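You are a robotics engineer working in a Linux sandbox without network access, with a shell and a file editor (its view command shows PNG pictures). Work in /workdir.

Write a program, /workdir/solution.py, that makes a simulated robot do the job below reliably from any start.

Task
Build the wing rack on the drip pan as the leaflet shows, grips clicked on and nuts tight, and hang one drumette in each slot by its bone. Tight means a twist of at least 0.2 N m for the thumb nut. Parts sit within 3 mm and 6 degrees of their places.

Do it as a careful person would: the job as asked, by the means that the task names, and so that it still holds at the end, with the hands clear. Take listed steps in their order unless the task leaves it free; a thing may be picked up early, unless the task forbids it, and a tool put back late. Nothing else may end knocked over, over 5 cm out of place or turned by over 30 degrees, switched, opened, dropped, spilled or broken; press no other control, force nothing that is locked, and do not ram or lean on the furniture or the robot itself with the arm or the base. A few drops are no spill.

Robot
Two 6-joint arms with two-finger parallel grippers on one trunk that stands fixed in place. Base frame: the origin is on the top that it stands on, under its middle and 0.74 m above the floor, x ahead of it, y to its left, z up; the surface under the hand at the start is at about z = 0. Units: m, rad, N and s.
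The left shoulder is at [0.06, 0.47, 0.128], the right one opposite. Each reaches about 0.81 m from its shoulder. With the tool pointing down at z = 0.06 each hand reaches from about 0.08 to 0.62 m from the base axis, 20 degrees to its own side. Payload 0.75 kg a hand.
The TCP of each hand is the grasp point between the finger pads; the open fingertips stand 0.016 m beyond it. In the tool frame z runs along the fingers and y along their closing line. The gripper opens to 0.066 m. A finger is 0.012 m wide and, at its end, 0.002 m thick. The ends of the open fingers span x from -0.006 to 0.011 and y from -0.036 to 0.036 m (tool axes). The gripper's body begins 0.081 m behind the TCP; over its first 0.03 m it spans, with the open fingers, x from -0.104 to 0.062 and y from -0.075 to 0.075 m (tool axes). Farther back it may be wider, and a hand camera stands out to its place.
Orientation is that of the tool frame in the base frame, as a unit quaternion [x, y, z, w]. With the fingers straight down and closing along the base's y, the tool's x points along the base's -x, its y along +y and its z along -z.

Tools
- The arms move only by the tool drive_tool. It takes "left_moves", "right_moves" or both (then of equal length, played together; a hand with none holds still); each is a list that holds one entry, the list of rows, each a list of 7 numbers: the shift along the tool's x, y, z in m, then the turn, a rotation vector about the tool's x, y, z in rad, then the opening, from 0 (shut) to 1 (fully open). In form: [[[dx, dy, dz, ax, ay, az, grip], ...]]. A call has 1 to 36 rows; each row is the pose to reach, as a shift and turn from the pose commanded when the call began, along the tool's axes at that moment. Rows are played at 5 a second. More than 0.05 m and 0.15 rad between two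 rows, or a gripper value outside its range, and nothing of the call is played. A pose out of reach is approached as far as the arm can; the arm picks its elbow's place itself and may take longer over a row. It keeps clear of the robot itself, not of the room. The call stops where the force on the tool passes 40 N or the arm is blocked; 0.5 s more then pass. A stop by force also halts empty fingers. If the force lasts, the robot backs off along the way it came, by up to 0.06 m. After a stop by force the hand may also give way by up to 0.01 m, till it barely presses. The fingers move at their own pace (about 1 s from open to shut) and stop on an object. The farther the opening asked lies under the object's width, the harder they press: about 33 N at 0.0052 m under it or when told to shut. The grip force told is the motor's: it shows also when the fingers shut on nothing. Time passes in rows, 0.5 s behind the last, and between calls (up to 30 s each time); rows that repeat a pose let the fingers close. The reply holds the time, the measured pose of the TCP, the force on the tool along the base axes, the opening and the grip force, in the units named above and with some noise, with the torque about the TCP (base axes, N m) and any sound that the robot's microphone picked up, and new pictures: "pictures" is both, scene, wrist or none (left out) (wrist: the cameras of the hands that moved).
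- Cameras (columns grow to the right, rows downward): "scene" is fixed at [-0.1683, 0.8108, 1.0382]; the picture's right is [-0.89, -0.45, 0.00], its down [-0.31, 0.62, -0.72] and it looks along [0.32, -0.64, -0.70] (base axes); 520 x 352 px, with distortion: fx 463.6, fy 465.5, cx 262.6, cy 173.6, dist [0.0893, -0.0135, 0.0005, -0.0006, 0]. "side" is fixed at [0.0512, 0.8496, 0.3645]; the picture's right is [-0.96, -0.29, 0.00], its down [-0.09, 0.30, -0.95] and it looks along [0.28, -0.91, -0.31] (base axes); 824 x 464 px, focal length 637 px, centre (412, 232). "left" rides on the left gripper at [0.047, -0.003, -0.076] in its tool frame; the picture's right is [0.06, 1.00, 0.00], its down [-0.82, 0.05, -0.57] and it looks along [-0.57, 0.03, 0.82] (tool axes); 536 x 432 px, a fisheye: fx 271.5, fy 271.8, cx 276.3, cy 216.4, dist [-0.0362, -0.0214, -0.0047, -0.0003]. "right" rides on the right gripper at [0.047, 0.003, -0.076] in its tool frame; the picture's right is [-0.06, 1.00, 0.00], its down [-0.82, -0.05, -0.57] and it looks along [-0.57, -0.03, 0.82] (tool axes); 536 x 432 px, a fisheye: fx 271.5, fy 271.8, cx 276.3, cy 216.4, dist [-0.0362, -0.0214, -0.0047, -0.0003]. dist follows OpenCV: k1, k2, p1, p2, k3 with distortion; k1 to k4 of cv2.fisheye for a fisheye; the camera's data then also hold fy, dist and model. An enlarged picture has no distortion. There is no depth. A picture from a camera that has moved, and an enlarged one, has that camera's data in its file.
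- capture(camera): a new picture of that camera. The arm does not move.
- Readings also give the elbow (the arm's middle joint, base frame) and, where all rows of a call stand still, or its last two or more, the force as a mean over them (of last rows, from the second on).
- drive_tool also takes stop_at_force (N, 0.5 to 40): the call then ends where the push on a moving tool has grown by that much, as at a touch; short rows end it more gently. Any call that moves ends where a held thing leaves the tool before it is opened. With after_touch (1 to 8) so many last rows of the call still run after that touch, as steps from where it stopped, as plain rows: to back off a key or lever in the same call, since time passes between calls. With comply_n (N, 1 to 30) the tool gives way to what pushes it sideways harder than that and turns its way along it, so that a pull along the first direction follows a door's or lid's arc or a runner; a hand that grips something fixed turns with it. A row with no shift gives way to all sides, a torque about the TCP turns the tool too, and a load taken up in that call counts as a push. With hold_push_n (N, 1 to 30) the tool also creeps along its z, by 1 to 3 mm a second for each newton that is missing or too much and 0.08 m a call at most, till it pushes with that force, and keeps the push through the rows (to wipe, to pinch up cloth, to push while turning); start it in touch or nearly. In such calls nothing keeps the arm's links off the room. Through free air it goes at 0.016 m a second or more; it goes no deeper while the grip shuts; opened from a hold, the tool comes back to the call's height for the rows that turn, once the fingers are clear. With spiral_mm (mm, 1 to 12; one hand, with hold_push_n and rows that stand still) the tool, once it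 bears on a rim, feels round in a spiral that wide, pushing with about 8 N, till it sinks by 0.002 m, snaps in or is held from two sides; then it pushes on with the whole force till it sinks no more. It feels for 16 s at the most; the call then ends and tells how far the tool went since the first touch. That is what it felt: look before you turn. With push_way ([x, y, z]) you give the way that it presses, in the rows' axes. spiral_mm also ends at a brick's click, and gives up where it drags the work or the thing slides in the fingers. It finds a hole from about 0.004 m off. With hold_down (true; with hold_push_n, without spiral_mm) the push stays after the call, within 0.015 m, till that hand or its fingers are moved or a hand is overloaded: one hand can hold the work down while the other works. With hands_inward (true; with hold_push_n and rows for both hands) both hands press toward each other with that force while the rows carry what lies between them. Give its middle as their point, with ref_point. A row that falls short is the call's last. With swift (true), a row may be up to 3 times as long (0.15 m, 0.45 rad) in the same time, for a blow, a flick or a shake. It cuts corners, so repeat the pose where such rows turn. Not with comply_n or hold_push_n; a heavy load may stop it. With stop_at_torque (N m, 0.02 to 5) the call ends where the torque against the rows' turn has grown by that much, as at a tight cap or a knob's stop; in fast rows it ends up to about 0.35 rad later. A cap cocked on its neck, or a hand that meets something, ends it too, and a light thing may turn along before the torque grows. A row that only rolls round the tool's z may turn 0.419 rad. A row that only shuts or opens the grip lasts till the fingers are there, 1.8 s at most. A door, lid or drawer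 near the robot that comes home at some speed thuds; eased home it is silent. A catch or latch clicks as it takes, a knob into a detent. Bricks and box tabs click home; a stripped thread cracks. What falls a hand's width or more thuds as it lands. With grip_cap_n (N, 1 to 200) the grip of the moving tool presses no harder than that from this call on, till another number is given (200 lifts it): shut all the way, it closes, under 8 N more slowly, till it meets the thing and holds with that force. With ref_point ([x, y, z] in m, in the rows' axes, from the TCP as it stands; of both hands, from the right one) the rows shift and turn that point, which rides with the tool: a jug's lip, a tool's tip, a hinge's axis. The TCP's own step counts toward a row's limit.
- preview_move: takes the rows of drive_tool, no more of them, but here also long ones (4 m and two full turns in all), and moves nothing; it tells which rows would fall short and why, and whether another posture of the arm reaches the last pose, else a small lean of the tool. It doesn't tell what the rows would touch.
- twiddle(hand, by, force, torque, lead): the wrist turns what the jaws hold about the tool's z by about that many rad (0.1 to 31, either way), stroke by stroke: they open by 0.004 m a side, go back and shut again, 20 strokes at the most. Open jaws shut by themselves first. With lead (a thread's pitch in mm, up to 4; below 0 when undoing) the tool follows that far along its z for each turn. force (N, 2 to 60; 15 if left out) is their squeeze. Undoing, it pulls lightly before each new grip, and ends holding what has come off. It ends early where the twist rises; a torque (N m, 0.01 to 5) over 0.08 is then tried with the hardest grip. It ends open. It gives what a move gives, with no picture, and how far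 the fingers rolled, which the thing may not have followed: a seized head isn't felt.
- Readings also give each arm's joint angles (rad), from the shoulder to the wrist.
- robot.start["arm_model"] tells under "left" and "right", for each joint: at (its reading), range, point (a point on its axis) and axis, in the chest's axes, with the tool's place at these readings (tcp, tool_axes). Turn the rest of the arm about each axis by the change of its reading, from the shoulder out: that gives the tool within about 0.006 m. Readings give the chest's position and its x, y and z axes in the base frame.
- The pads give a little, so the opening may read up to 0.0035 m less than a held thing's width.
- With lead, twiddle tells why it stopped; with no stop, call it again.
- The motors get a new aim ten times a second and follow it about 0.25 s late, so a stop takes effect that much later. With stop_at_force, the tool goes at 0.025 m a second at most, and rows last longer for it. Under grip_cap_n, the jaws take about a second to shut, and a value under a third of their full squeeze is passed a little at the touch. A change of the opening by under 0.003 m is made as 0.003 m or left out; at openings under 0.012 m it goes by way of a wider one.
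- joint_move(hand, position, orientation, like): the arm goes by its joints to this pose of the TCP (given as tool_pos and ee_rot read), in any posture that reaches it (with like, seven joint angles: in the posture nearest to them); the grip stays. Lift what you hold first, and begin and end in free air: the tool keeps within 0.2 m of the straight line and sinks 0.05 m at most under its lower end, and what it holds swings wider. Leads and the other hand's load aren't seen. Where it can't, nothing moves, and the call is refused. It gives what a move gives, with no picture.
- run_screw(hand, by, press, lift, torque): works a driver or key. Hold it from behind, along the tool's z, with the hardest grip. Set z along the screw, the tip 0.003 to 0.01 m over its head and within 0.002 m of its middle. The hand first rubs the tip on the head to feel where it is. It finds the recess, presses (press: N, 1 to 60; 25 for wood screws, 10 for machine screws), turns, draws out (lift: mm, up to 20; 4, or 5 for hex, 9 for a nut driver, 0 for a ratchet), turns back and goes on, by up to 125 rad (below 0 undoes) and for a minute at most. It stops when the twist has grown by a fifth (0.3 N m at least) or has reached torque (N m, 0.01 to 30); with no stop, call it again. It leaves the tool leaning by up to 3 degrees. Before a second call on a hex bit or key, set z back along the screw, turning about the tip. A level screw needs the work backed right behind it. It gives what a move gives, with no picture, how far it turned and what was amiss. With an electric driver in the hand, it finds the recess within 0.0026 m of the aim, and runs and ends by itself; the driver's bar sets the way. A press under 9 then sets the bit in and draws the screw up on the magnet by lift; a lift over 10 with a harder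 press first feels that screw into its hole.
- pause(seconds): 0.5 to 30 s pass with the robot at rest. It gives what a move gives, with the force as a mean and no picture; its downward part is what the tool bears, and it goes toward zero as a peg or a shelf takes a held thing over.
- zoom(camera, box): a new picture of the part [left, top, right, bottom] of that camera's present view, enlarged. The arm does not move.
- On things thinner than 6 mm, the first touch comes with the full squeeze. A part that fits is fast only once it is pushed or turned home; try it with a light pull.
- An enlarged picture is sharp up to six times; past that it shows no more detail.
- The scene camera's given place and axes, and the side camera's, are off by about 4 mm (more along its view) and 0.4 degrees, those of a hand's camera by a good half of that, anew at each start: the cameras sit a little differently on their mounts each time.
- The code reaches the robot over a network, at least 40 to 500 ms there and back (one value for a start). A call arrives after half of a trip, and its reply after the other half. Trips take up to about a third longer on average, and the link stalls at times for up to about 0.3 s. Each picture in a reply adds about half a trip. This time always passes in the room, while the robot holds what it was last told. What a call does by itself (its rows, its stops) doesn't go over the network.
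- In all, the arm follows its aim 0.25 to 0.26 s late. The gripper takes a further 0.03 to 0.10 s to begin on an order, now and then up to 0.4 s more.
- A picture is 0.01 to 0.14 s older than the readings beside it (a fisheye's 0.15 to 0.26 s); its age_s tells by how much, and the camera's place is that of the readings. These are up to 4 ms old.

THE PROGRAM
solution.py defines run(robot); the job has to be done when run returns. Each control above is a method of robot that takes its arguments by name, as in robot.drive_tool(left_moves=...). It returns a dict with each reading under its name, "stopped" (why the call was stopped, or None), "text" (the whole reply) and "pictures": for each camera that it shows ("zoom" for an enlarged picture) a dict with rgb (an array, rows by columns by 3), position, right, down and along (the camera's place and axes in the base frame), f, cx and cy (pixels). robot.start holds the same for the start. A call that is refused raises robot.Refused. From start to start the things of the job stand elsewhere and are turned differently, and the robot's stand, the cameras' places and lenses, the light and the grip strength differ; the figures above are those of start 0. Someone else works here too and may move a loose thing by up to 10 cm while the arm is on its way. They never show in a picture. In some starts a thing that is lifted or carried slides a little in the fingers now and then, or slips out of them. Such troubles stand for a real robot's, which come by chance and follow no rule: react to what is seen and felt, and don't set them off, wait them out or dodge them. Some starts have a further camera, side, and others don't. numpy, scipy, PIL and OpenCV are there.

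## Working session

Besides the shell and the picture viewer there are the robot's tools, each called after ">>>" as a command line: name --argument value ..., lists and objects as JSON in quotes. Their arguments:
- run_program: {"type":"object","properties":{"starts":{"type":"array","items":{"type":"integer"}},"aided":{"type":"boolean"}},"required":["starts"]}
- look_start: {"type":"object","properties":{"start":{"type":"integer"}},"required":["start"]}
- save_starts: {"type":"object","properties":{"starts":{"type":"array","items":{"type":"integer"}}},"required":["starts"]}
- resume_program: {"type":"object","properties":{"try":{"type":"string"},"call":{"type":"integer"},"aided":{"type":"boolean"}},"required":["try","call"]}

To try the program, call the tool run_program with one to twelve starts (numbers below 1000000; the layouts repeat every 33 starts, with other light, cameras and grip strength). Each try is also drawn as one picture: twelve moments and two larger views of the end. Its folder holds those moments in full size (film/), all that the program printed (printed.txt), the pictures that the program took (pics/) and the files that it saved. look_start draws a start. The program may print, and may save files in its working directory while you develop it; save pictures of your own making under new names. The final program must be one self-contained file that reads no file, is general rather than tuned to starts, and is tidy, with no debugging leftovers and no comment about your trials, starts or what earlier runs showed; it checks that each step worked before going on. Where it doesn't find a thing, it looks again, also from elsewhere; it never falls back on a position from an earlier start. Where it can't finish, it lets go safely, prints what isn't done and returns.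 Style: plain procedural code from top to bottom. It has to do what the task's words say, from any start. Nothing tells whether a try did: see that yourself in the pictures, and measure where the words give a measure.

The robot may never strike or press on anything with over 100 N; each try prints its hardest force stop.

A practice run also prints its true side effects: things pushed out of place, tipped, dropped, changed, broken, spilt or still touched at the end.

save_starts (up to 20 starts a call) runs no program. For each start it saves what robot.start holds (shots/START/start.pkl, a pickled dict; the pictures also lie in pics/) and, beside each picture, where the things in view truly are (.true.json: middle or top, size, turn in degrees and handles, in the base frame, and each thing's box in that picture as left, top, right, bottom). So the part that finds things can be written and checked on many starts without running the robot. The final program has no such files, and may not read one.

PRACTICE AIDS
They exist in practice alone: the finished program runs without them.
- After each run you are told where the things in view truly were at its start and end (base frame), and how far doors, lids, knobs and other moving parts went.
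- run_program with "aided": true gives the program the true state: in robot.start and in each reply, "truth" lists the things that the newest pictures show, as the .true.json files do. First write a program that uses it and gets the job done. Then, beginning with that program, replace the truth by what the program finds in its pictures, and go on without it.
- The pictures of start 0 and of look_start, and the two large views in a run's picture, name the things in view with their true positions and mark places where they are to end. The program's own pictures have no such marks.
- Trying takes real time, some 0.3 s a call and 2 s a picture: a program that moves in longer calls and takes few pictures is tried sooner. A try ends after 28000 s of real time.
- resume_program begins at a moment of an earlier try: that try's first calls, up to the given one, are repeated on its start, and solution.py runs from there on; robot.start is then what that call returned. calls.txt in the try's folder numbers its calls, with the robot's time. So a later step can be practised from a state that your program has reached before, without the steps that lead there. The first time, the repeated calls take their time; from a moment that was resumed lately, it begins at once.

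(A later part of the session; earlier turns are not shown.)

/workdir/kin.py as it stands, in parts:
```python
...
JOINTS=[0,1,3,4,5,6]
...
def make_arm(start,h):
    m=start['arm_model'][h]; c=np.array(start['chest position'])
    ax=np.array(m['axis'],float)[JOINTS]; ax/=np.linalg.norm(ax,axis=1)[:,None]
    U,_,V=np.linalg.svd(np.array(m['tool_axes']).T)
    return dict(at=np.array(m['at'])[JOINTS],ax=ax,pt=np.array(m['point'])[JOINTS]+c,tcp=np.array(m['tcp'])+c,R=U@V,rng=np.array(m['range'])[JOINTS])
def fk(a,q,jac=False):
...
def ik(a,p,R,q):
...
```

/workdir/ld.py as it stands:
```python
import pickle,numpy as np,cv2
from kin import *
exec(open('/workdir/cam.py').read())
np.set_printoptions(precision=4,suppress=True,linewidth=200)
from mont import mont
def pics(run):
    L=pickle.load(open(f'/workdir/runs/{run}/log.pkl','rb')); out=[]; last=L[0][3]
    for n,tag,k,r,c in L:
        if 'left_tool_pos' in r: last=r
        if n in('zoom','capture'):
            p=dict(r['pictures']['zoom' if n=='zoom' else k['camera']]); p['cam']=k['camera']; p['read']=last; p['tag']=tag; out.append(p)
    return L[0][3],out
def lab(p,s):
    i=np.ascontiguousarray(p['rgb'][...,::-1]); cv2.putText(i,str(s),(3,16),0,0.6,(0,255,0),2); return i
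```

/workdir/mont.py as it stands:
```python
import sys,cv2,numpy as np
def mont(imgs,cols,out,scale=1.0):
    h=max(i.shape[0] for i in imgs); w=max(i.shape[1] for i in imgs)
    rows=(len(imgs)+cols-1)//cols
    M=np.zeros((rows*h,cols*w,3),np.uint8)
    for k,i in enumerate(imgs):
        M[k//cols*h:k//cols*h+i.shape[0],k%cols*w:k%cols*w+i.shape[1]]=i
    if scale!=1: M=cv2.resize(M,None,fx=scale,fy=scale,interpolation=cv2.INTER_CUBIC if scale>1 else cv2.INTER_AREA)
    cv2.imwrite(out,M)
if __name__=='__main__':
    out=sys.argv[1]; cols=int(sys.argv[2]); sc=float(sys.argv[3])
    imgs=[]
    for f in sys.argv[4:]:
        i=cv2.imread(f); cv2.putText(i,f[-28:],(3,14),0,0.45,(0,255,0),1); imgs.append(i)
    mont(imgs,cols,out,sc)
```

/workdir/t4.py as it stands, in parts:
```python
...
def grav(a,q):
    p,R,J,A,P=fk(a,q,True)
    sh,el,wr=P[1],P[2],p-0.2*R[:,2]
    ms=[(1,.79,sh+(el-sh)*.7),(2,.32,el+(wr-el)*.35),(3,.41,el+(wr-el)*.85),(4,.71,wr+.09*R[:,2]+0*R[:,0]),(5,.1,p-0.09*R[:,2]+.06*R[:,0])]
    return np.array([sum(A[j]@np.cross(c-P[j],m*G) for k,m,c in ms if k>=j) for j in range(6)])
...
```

```bash
cd /workdir; python3 -c "
from ld import *
L=pickle.load(open('runs/009_start0/log.pkl','rb')); a=make_arm(L[0][3],'right'); q0=None
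np.set_printoptions(precision=1)
for n,tag,k,r,c in L[1:]:
    if isinstance(tag,tuple):
        q=np.array(r['right_joint angles'])[JOINTS]
        if q0 is None: q0=tag[1]; s0=q-q0
        if tag[0] in('stair','step','creep','w'): print(tag[0],r['time'],round((tag[1]-q0)[0]*1000),((q-q0)*1000).round().astype(int))
        else: print(tag[0],((q-tag[1])*1000).round().astype(int),(np.array(r['right_tool_pos'])-fk(a,tag[1])[0])*1000)
"
```

```text
w 9.1 0 [-2  9 13 -1  3 -5]
stair 9.9 3 [-2 13 13  1  3  3]
stair 10.8 6 [ 1 16 13  4  8  5]
stair 11.7 9 [ 3 18 13  6  8  7]
stair 12.5 12 [ 5 19 19 13  8  9]
stair 13.3 15 [12 25 19 13 13 14]
stair 14.2 18 [15 28 19 13 20 16]
stair 15.0 21 [15 30 22 22 20 16]
stair 15.8 24 [22 30 31 22 22 19]
stair 16.6 27 [24 39 34 22 25 21]
stair 17.5 30 [24 40 34 29 31 26]
stair 18.3 27 [24 40 34 29 27 26]
stair 19.1 24 [24 40 34 25 24 26]
stair 20.0 21 [24 40 34 18 18 26]
stair 20.8 18 [22 40 34 20 15 24]
stair 21.6 15 [17 40 31 20 17 21]
stair 22.4 12 [17 40 29 15 15 21]
stair 23.3 9 [17 40 29  6  8 19]
stair 24.1 6 [10 37 26  9  1 14]
stair 25.0 3 [ 8 35 22  2  3 12]
stair 25.8 0 [ 5 32 17  1  1 10]
stair 26.6 -3 [ 1 30 10  1  1  0]
stair 27.4 -6 [ 0 30  5 -6 -1 -2]
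stair 28.3 -9 [-6 23  3 -6 -6 -5]
stair 29.1 -12 [ -9  21   3 -10  -8  -9]
stair 29.9 -15 [ -9  18   1 -15 -10  -9]
stair 30.8 -18 [-16  16  -1 -15 -16 -14]
stair 31.7 -21 [-16  11  -1 -20 -16 -14]
stair 32.5 -24 [-19   7  -8 -24 -22 -17]
stair 33.4 -27 [-21   4 -13 -25 -23 -17]
stair 34.2 -30 [-25   0 -16 -31 -25 -19]
stair 35.0 -27 [-25   0 -16 -31 -25 -19]
stair 35.8 -24 [-25   0 -16 -27 -23 -19]
stair 36.6 -21 [-25   0 -16 -20 -20 -19]
stair 37.5 -18 [-19   0 -16 -20 -16 -16]
stair 38.3 -15 [-16   0 -16 -17 -13 -14]
stair 39.1 -12 [-16   0  -9 -13 -13 -14]
stair 40.0 -9 [-14   0  -6 -10  -4 -12]
stair 40.9 -6 [-12   2  -1  -8  -8 -12]
stair 41.7 -3 [ -9   6   3  -3  -8 -10]
stair 42.5 0 [-2 11  3 -3 -3 -7]
step 43.4 20 [12 26 26 18 15 12]
creep 44.5 20 [12 28 26 20 18 12]
creep 45.6 20 [12 28 26 20 18 14]
creep 47.2 20 [14 28 26 20 18 14]
creep 49.8 20 [14 28 27 20 18 14]
creep 54.5 20 [14 30 29 20 18 14]
creep 63.1 20 [14 30 29 20 18 14]
creep 79.7 20 [15 32 31 22 18 16]
step 80.5 -20 [-21   6  -1 -17 -13 -12]
creep 81.7 -20 [-21   4  -4 -18 -13 -17]
creep 82.8 -20 [-21   4  -4 -18 -13 -17]
creep 84.4 -20 [-21   4  -6 -18 -13 -17]
creep 87.0 -20 [-21   2  -8 -18 -13 -17]
creep 91.7 -20 [-21   2  -9 -18 -11 -17]
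creep 100.3 -20 [-21   0 -13 -20 -11 -19]
creep 116.9 -20 [-23  -1 -15 -20 -11 -19]
dither0 [-1 12 15  0  1  1] [-2.5 -2.8 -9.5]
after [ 1 12 15  0  1  3] [-2.5 -2.8 -9.3]
dither1 [ 0 14 15  2  0  0] [ -3.1  -2.6 -10.4]
after [ 0 14 15  2  0  0] [ -3.   -2.5 -10.2]
dither0 [-2 19  5  0  2 -4] [-0.  -1.8 -9.6]
after [-2 17  5  0  2 -4] [-0.1 -1.8 -9.6]
dither1 [ 1 23 13 -1 -5  4] [ -1.7  -1.5 -14.1]
after [ 1 21 13  1 -3  4] [ -2.2  -1.7 -14. ]
dither0 [ 2 19  7  1  0  4] [ -2.1  -0.7 -10.3]
after [ 2 19  7  1  0  4] [ -2.1  -0.6 -10.2]
dither1 [ 0 19 19  2 -7  3] [ -2.   -2.  -13.7]
after [  0  17  19   0 -11   3] [ -1.7  -1.7 -13.6]
dither0 [ 1 16 16  1 -4  0] [ -2.5  -2.6 -11.8]
after [ 1 16 16  1 -4  0] [ -2.4  -2.6 -11.6]
dither1 [-1 22 13  0 -7 -1] [ -1.3  -1.5 -14.4]
after [-1 22 15  0 -7 -1] [ -1.3  -1.5 -14.3]
dither0 [-1 20  8  2 -4 -3] [ -0.8  -1.5 -11.6]
after [-1 20 10  2 -4 -3] [ -0.9  -1.6 -11.6]
dither1 [ 3 21 14 -1 -2  3] [ -2.9  -1.6 -13.5]
after [ 3 21 14 -1 -2  3] [ -2.8  -1.6 -13.3]
dither0 [ 1 22  8  2 -5 -1] [ -1.2  -0.1 -12.6]
after [ 1 22 10  2 -5 -1] [ -1.2  -0.1 -12.7]
dither1 [ 4 18 17  1 -7  4] [ -3.7  -1.3 -13.4]
after [ 4 18 17  1 -7  4] [ -3.6  -1.3 -13.2]
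dither0 [-2 21 10 -1 -1 -1] [ -1.1  -2.3 -12.4]
after [-2 21 10 -1 -1 -1] [ -1.   -2.3 -12.2]
dither1 [-3 27  9 -3 -2  1] [  0.   -2.4 -15.1]
after [-3 27  9 -3 -2  1] [  0.   -2.4 -14.9]
dither0 [-1 17 -1 -4  1  2] [ 0.  -0.8 -8. ]
after [-1 17  1 -4  1  2] [-0.1 -0.8 -8.2]
dither1 [-2 20 10  0 -2 -2] [ -0.7  -2.4 -12.3]
after [-2 20 10  0  0 -2] [ -0.9  -2.6 -12.2]
grip [-5 13  2  2  0 -9] [ 0.9 -1.  -4.4]
grip [-3 13  3  0  0 -8] [ 0.7 -1.3 -4.6]
grip [-3 13  3  2 -4 -8] [ 0.4 -1.  -4.7]
grip [-3 13  5  0  1 -8] [ 0.4 -1.9 -4.8]
grip [-3 12  5  2  1 -6] [ 0.1 -2.  -4.8]
grip [-3 12  5  2  1 -6] [-0.1 -2.1 -4.8]
```

```bash
cd /workdir; python3 -c "
from ld import *
L=pickle.load(open('runs/009_start0/log.pkl','rb')); a=make_arm(L[0][3],'right'); q0=None
import matplotlib
" 2>&1 | tail -1; python3 -c "
from ld import *
L=pickle.load(open('runs/009_start0/log.pkl','rb')); a=make_arm(L[0][3],'right'); q0=None
np.set_printoptions(precision=1)
for n,tag,k,r,c in L[1:]:
    if isinstance(tag,tuple):
        q=np.array(r['right_joint angles'])[JOINTS]; q,_=ik(a,np.array(r['right_tool_pos']),Rot.from_quat(r['right_ee_rot']).as_matrix(),q)
        if q0 is None: q0=tag[1]; s0=q-q0
        if tag[0] in('stair',): print(round((tag[1]-q0)[0]*1000),((q-q0)*1000),r['right_ft_force'])
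st,P=pics('009_start0')
print([p['read']['right_grip_width'] for p in P[::2]],[p['read']['right_gripper_force'] for p in P[::2]])
mont([lab(p,i) for i,p in enumerate(P[1::2])]+[lab(P[i],i) for i in(0,6,10)],3,'v/a.png')
"
```

```text
ModuleNotFoundError: No module named 'matplotlib'
3 [-1.3 12.3 12.6  1.6  3.4  2.4] [-1.6, -1.7, 0.0]
6 [ 2.7 15.6 13.1  3.1  8.   6.2] [-1.5, -2.3, 0.0]
9 [ 4.  16.3 12.4  7.6  8.8  6.7] [0.9, 0.4, 0.7]
12 [ 6.8 18.1 17.9 13.1  7.7  8.5] [-0.6, -0.7, 1.4]
15 [12.5 22.6 20.5 15.2 11.7 11.8] [-0.8, -2.0, 1.5]
18 [16.7 28.4 19.3 14.6 18.7 16.1] [-1.2, -1.1, 0.2]
21 [16.3 29.6 21.3 22.8 21.4 14.4] [0.5, -0.9, 1.6]
24 [22.5 29.  32.1 22.  19.8 20.6] [1.4, 0.8, 0.6]
27 [24.4 37.6 32.5 23.4 26.4 20.2] [-0.1, -2.3, 0.0]
30 [25.1 41.1 32.  28.1 31.1 26.1] [-0.2, -0.4, 0.1]
27 [24.2 41.  32.7 30.3 27.3 24.7] [-0.2, -0.2, 1.5]
24 [25.1 39.5 34.7 25.5 23.3 26.5] [-0.9, -0.4, -0.3]
21 [25.5 39.6 34.4 17.1 17.8 26.3] [-0.3, -0.5, -0.5]
18 [22.8 38.8 35.4 20.3 12.7 22.9] [-0.7, 0.6, -0.4]
15 [18.3 40.2 28.8 19.9 18.1 18.7] [-1.9, -1.2, -0.9]
12 [18.9 39.5 28.2 15.1 15.8 22.2] [-0.1, -0.8, -1.5]
9 [17.8 39.1 28.3  6.2  7.6 20.6] [1.4, 0.6, -1.5]
6 [11.8 35.4 27.2  9.4  0.4 14. ] [1.3, 0.2, -0.7]
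3 [ 8.9 34.  23.3  2.6  1.  10.4] [-0.6, -0.3, -2.5]
0 [ 6.  31.1 17.   1.1  1.9  9.8] [-0.3, -0.5, -1.4]
-3 [ 2.8 28.5 12.4  0.6 -0.9  0.7] [-0.9, -0.1, -1.8]
-6 [ 0.6 28.9  3.3 -6.5  0.2 -2.3] [-0.5, -0.2, -1.7]
-9 [-4.5 24.1  0.1 -5.5 -3.4 -5.5] [1.4, 1.8, -1.2]
-12 [-9.3 20.4  1.8 -8.1 -8.2 -9.9] [-0.3, 0.6, -0.4]
-15 [ -9.   15.9   3.  -15.  -12.5 -10.4] [0.5, -0.8, -1.1]
-18 [-14.9  15.6  -1.6 -14.6 -14.9 -14.4] [-0.1, -0.1, -1.3]
-21 [-14.3   9.7  -1.3 -21.5 -16.8 -14.6] [0.3, -0.3, -1.7]
-24 [-18.4   4.7  -5.8 -23.8 -24.1 -18.3] [0.9, 0.8, -1.8]
-27 [-21.1   4.4 -14.1 -24.5 -21.3 -19.1] [-1.0, -0.7, -1.8]
-30 [-23.   -1.6 -13.5 -30.5 -27.9 -18. ] [-0.4, 1.2, -1.0]
-27 [-23.4  -1.2 -14.7 -30.5 -27.1 -18.4] [1.5, 0.4, -1.1]
-24 [-22.8  -1.2 -15.2 -28.9 -25.4 -18.1] [0.3, 1.1, 0.4]
-21 [-23.9  -0.2 -17.  -19.6 -20.2 -18.8] [-0.1, 1.1, 0.5]
-18 [-18.9  -0.6 -15.8 -19.3 -18.1 -15.8] [0.0, 1.1, 0.4]
-15 [-15.   -0.4 -15.8 -17.4 -14.2 -12.3] [0.5, -0.1, 1.1]
-12 [-15.1   1.1 -11.6 -13.4 -11.9 -12.9] [1.2, 0.6, 1.5]
-9 [-12.8   0.3  -6.1 -10.1  -4.2 -13.2] [-0.9, -0.5, 0.3]
-6 [-12.1   1.3  -2.   -6.9  -6.9 -13. ] [-0.1, 1.1, 1.2]
-3 [ -7.1   4.5   3.2  -2.8  -7.3 -10.7] [1.1, 1.1, 1.0]
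0 [-2.6 11.3  2.4 -1.1 -2.1 -8.4] [0.0, -0.8, 0.9]
[0.0659, 0.0459, 0.03, 0.0159, 0.0059, 0.0] [0.1, 0.1, 0.0, 0.0, 0.2, 25.6]
```

View /workdir/v/a.png

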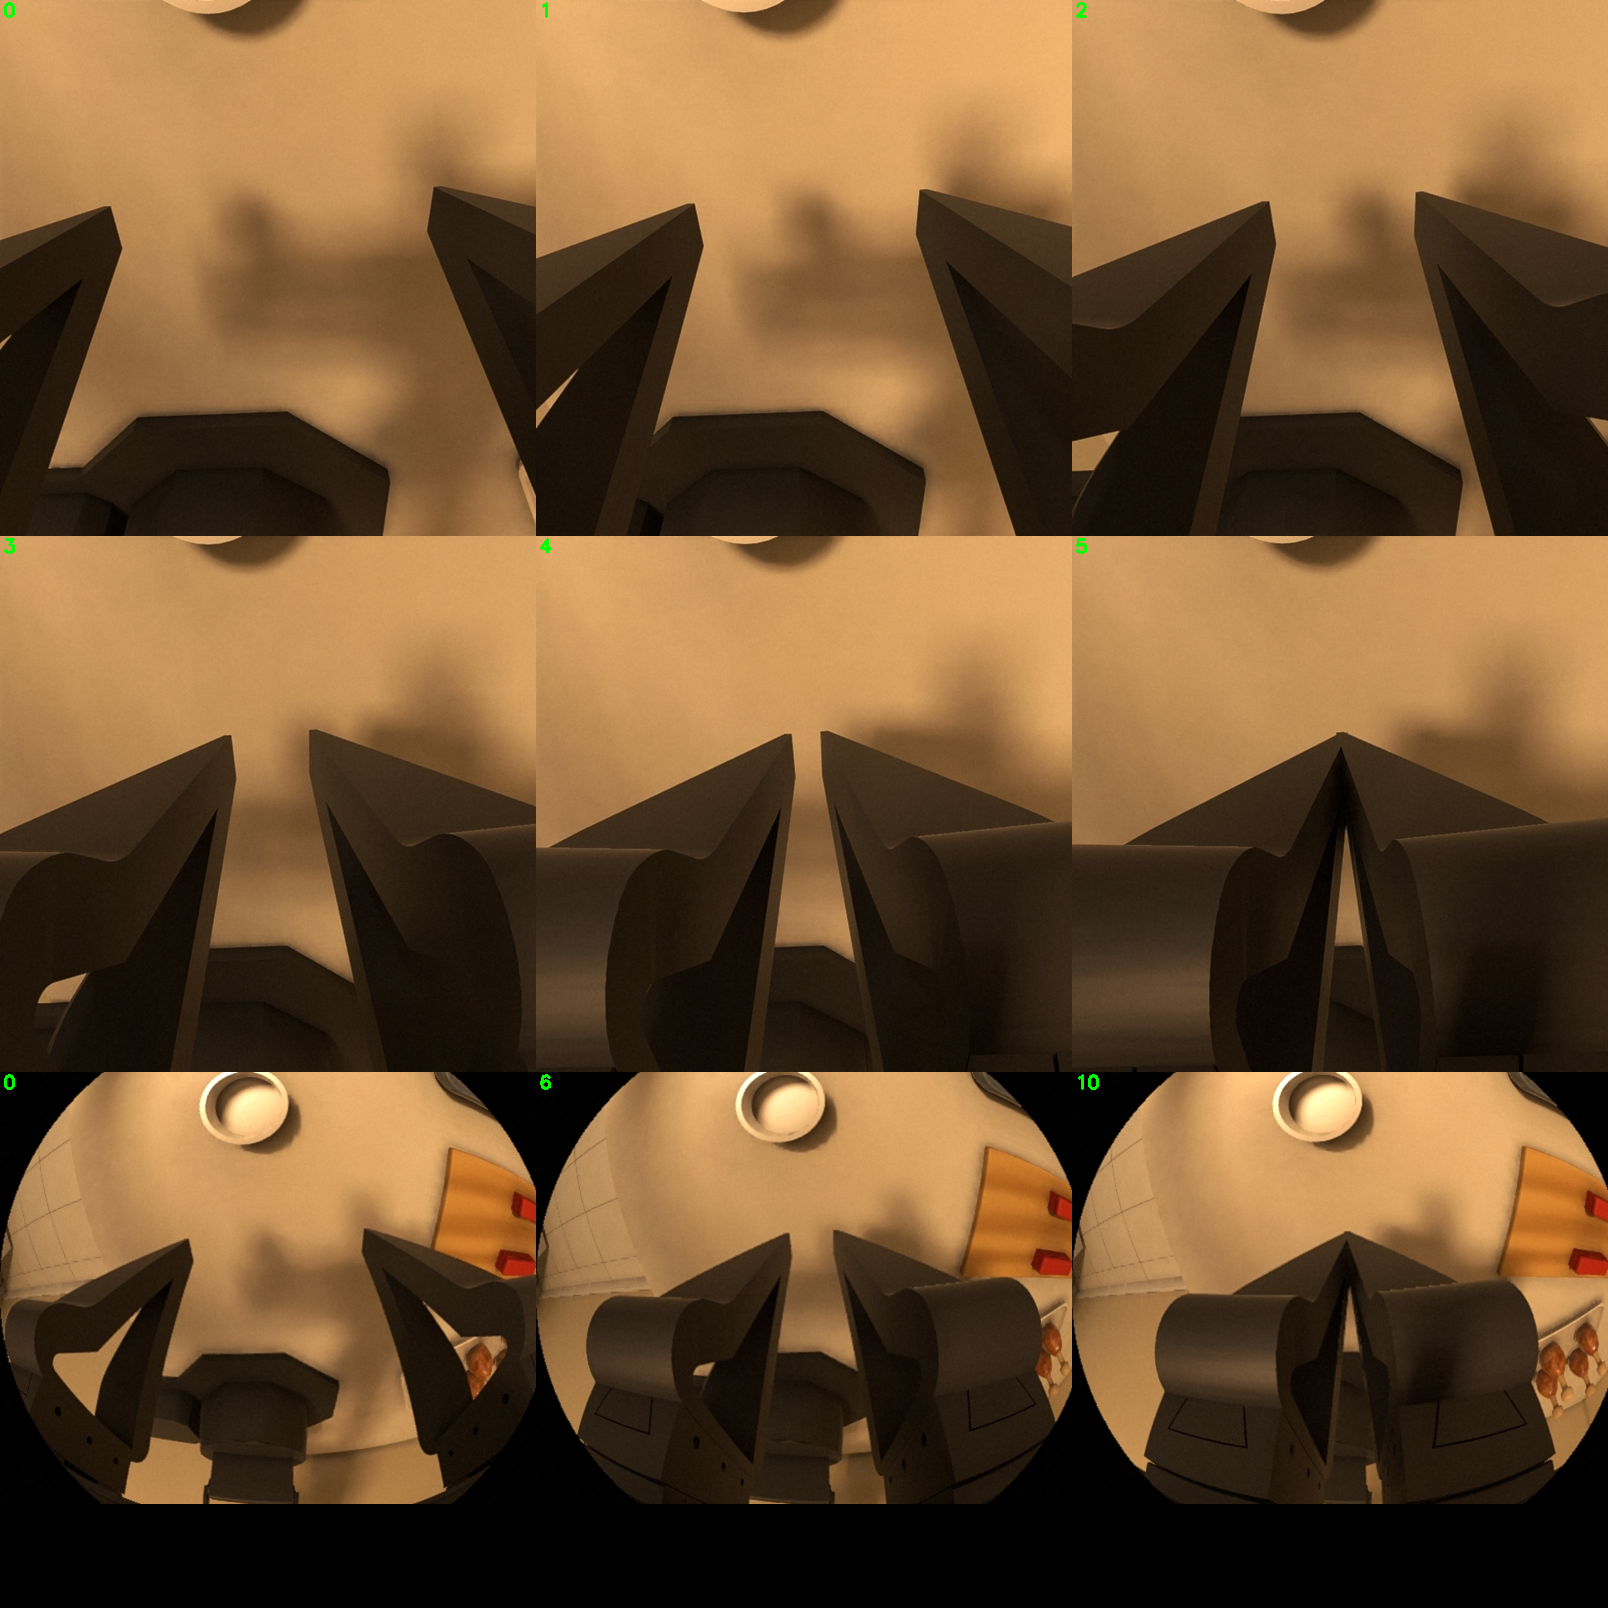

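```bash
cd /workdir; cat > t7.py <<'E'
from t4 import *
D=[]
for run in('007_start0','007_start4','009_start0'):
  L=pickle.load(open(f'runs/{run}/log.pkl','rb')); st=L[0][3]
  for h in('right','left'):
    a=make_arm(st,h); rows=[]
    for n,tag,k,r,c in L[3:]:
        if h+'_tool_pos' in r and (n=='pause' and h=='right' or h+'_moves' in k):
            q=np.array(r[h+'_joint angles'])[JOINTS]; qc,e=ik(a,*c[h],q); J=fk(a,q,True)[2]
            rows.append((qc-q,grav(a,q),J.T@np.r_[r.get(h+'_mean force',r[h+'_ft_force']),r[h+'_wrist_torque']]))
    if len(rows)<10: continue
    d,g,t=map(np.array,zip(*rows)); print(run,h,len(d))
    for j in range(6):
        A=np.c_[d[:,j],g[:,j],np.ones(len(d))]; th=np.linalg.lstsq(A,-t[:,j],rcond=1e-5)[0]; print(' j',j,'k,g,c',th.round(2),'res',np.std(-t[:,j]-A@th).round(3),'sd',t[:,j].std().round(3))
E
python3 t7.py
```

```text
007_start0 right 38
 j 0 k,g,c [-4.71  0.    0.01] res 0.192 sd 0.194
 j 1 k,g,c [-14.94  -0.11   0.24] res 0.153 sd 0.278
 j 2 k,g,c [79.89  0.99 -3.1 ] res 0.659 sd 1.007
 j 3 k,g,c [-8.57 -0.43  0.02] res 0.067 sd 0.078
 j 4 k,g,c [-20.82   1.84  -0.23] res 0.681 sd 0.705
 j 5 k,g,c [4.12 4.86 0.  ] res 0.029 sd 0.046
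007_start0 left 37
 j 0 k,g,c [2.27 0.   0.02] res 0.178 sd 0.178
 j 1 k,g,c [-18.14  -0.07   0.01] res 0.228 sd 0.321
 j 2 k,g,c [65.76 -2.06  8.13] res 0.757 sd 1.056
 j 3 k,g,c [-0.83 -0.11  0.02] res 0.058 sd 0.059
 j 4 k,g,c [-16.56  -1.73  -0.14] res 0.771 sd 0.786
 j 5 k,g,c [ 3.06  3.81 -0.  ] res 0.026 sd 0.033
007_start4 right 38
 j 0 k,g,c [ 6.37  0.   -0.  ] res 0.19 sd 0.192
 j 1 k,g,c [-9.07 -0.09  0.27] res 0.169 sd 0.239
 j 2 k,g,c [77.13  0.95 -3.  ] res 0.7 sd 0.916
 j 3 k,g,c [-5.91 -0.32 -0.  ] res 0.059 sd 0.067
 j 4 k,g,c [28.5   1.18 -0.24] res 0.647 sd 0.661
 j 5 k,g,c [ 3.38  7.56 -0.  ] res 0.029 sd 0.041
007_start4 left 37
 j 0 k,g,c [-0.6  0.   0. ] res 0.189 sd 0.189
 j 1 k,g,c [-8.96 -0.06  0.1 ] res 0.25 sd 0.279
 j 2 k,g,c [84.36  1.13 -3.44] res 0.626 sd 0.955
 j 3 k,g,c [11.47  0.16 -0.02] res 0.063 sd 0.069
 j 4 k,g,c [-27.11   0.14  -0.11] res 0.71 sd 0.718
 j 5 k,g,c [4.19 0.11 0.01] res 0.026 sd 0.036
009_start0 right 95
 j 0 k,g,c [ 2.84 -0.   -0.  ] res 0.222 sd 0.223
 j 1 k,g,c [42.11  0.03  0.48] res 0.268 sd 0.422
 j 2 k,g,c [45.16 -0.78  3.23] res 0.398 sd 0.478
 j 3 k,g,c [11.45 -0.61 -0.02] res 0.104 sd 0.107
 j 4 k,g,c [31.32  3.57  0.21] res 0.212 sd 0.259
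 j 5 k,g,c [ 4.55  0.63 -0.  ] res 0.026 sd 0.034
```

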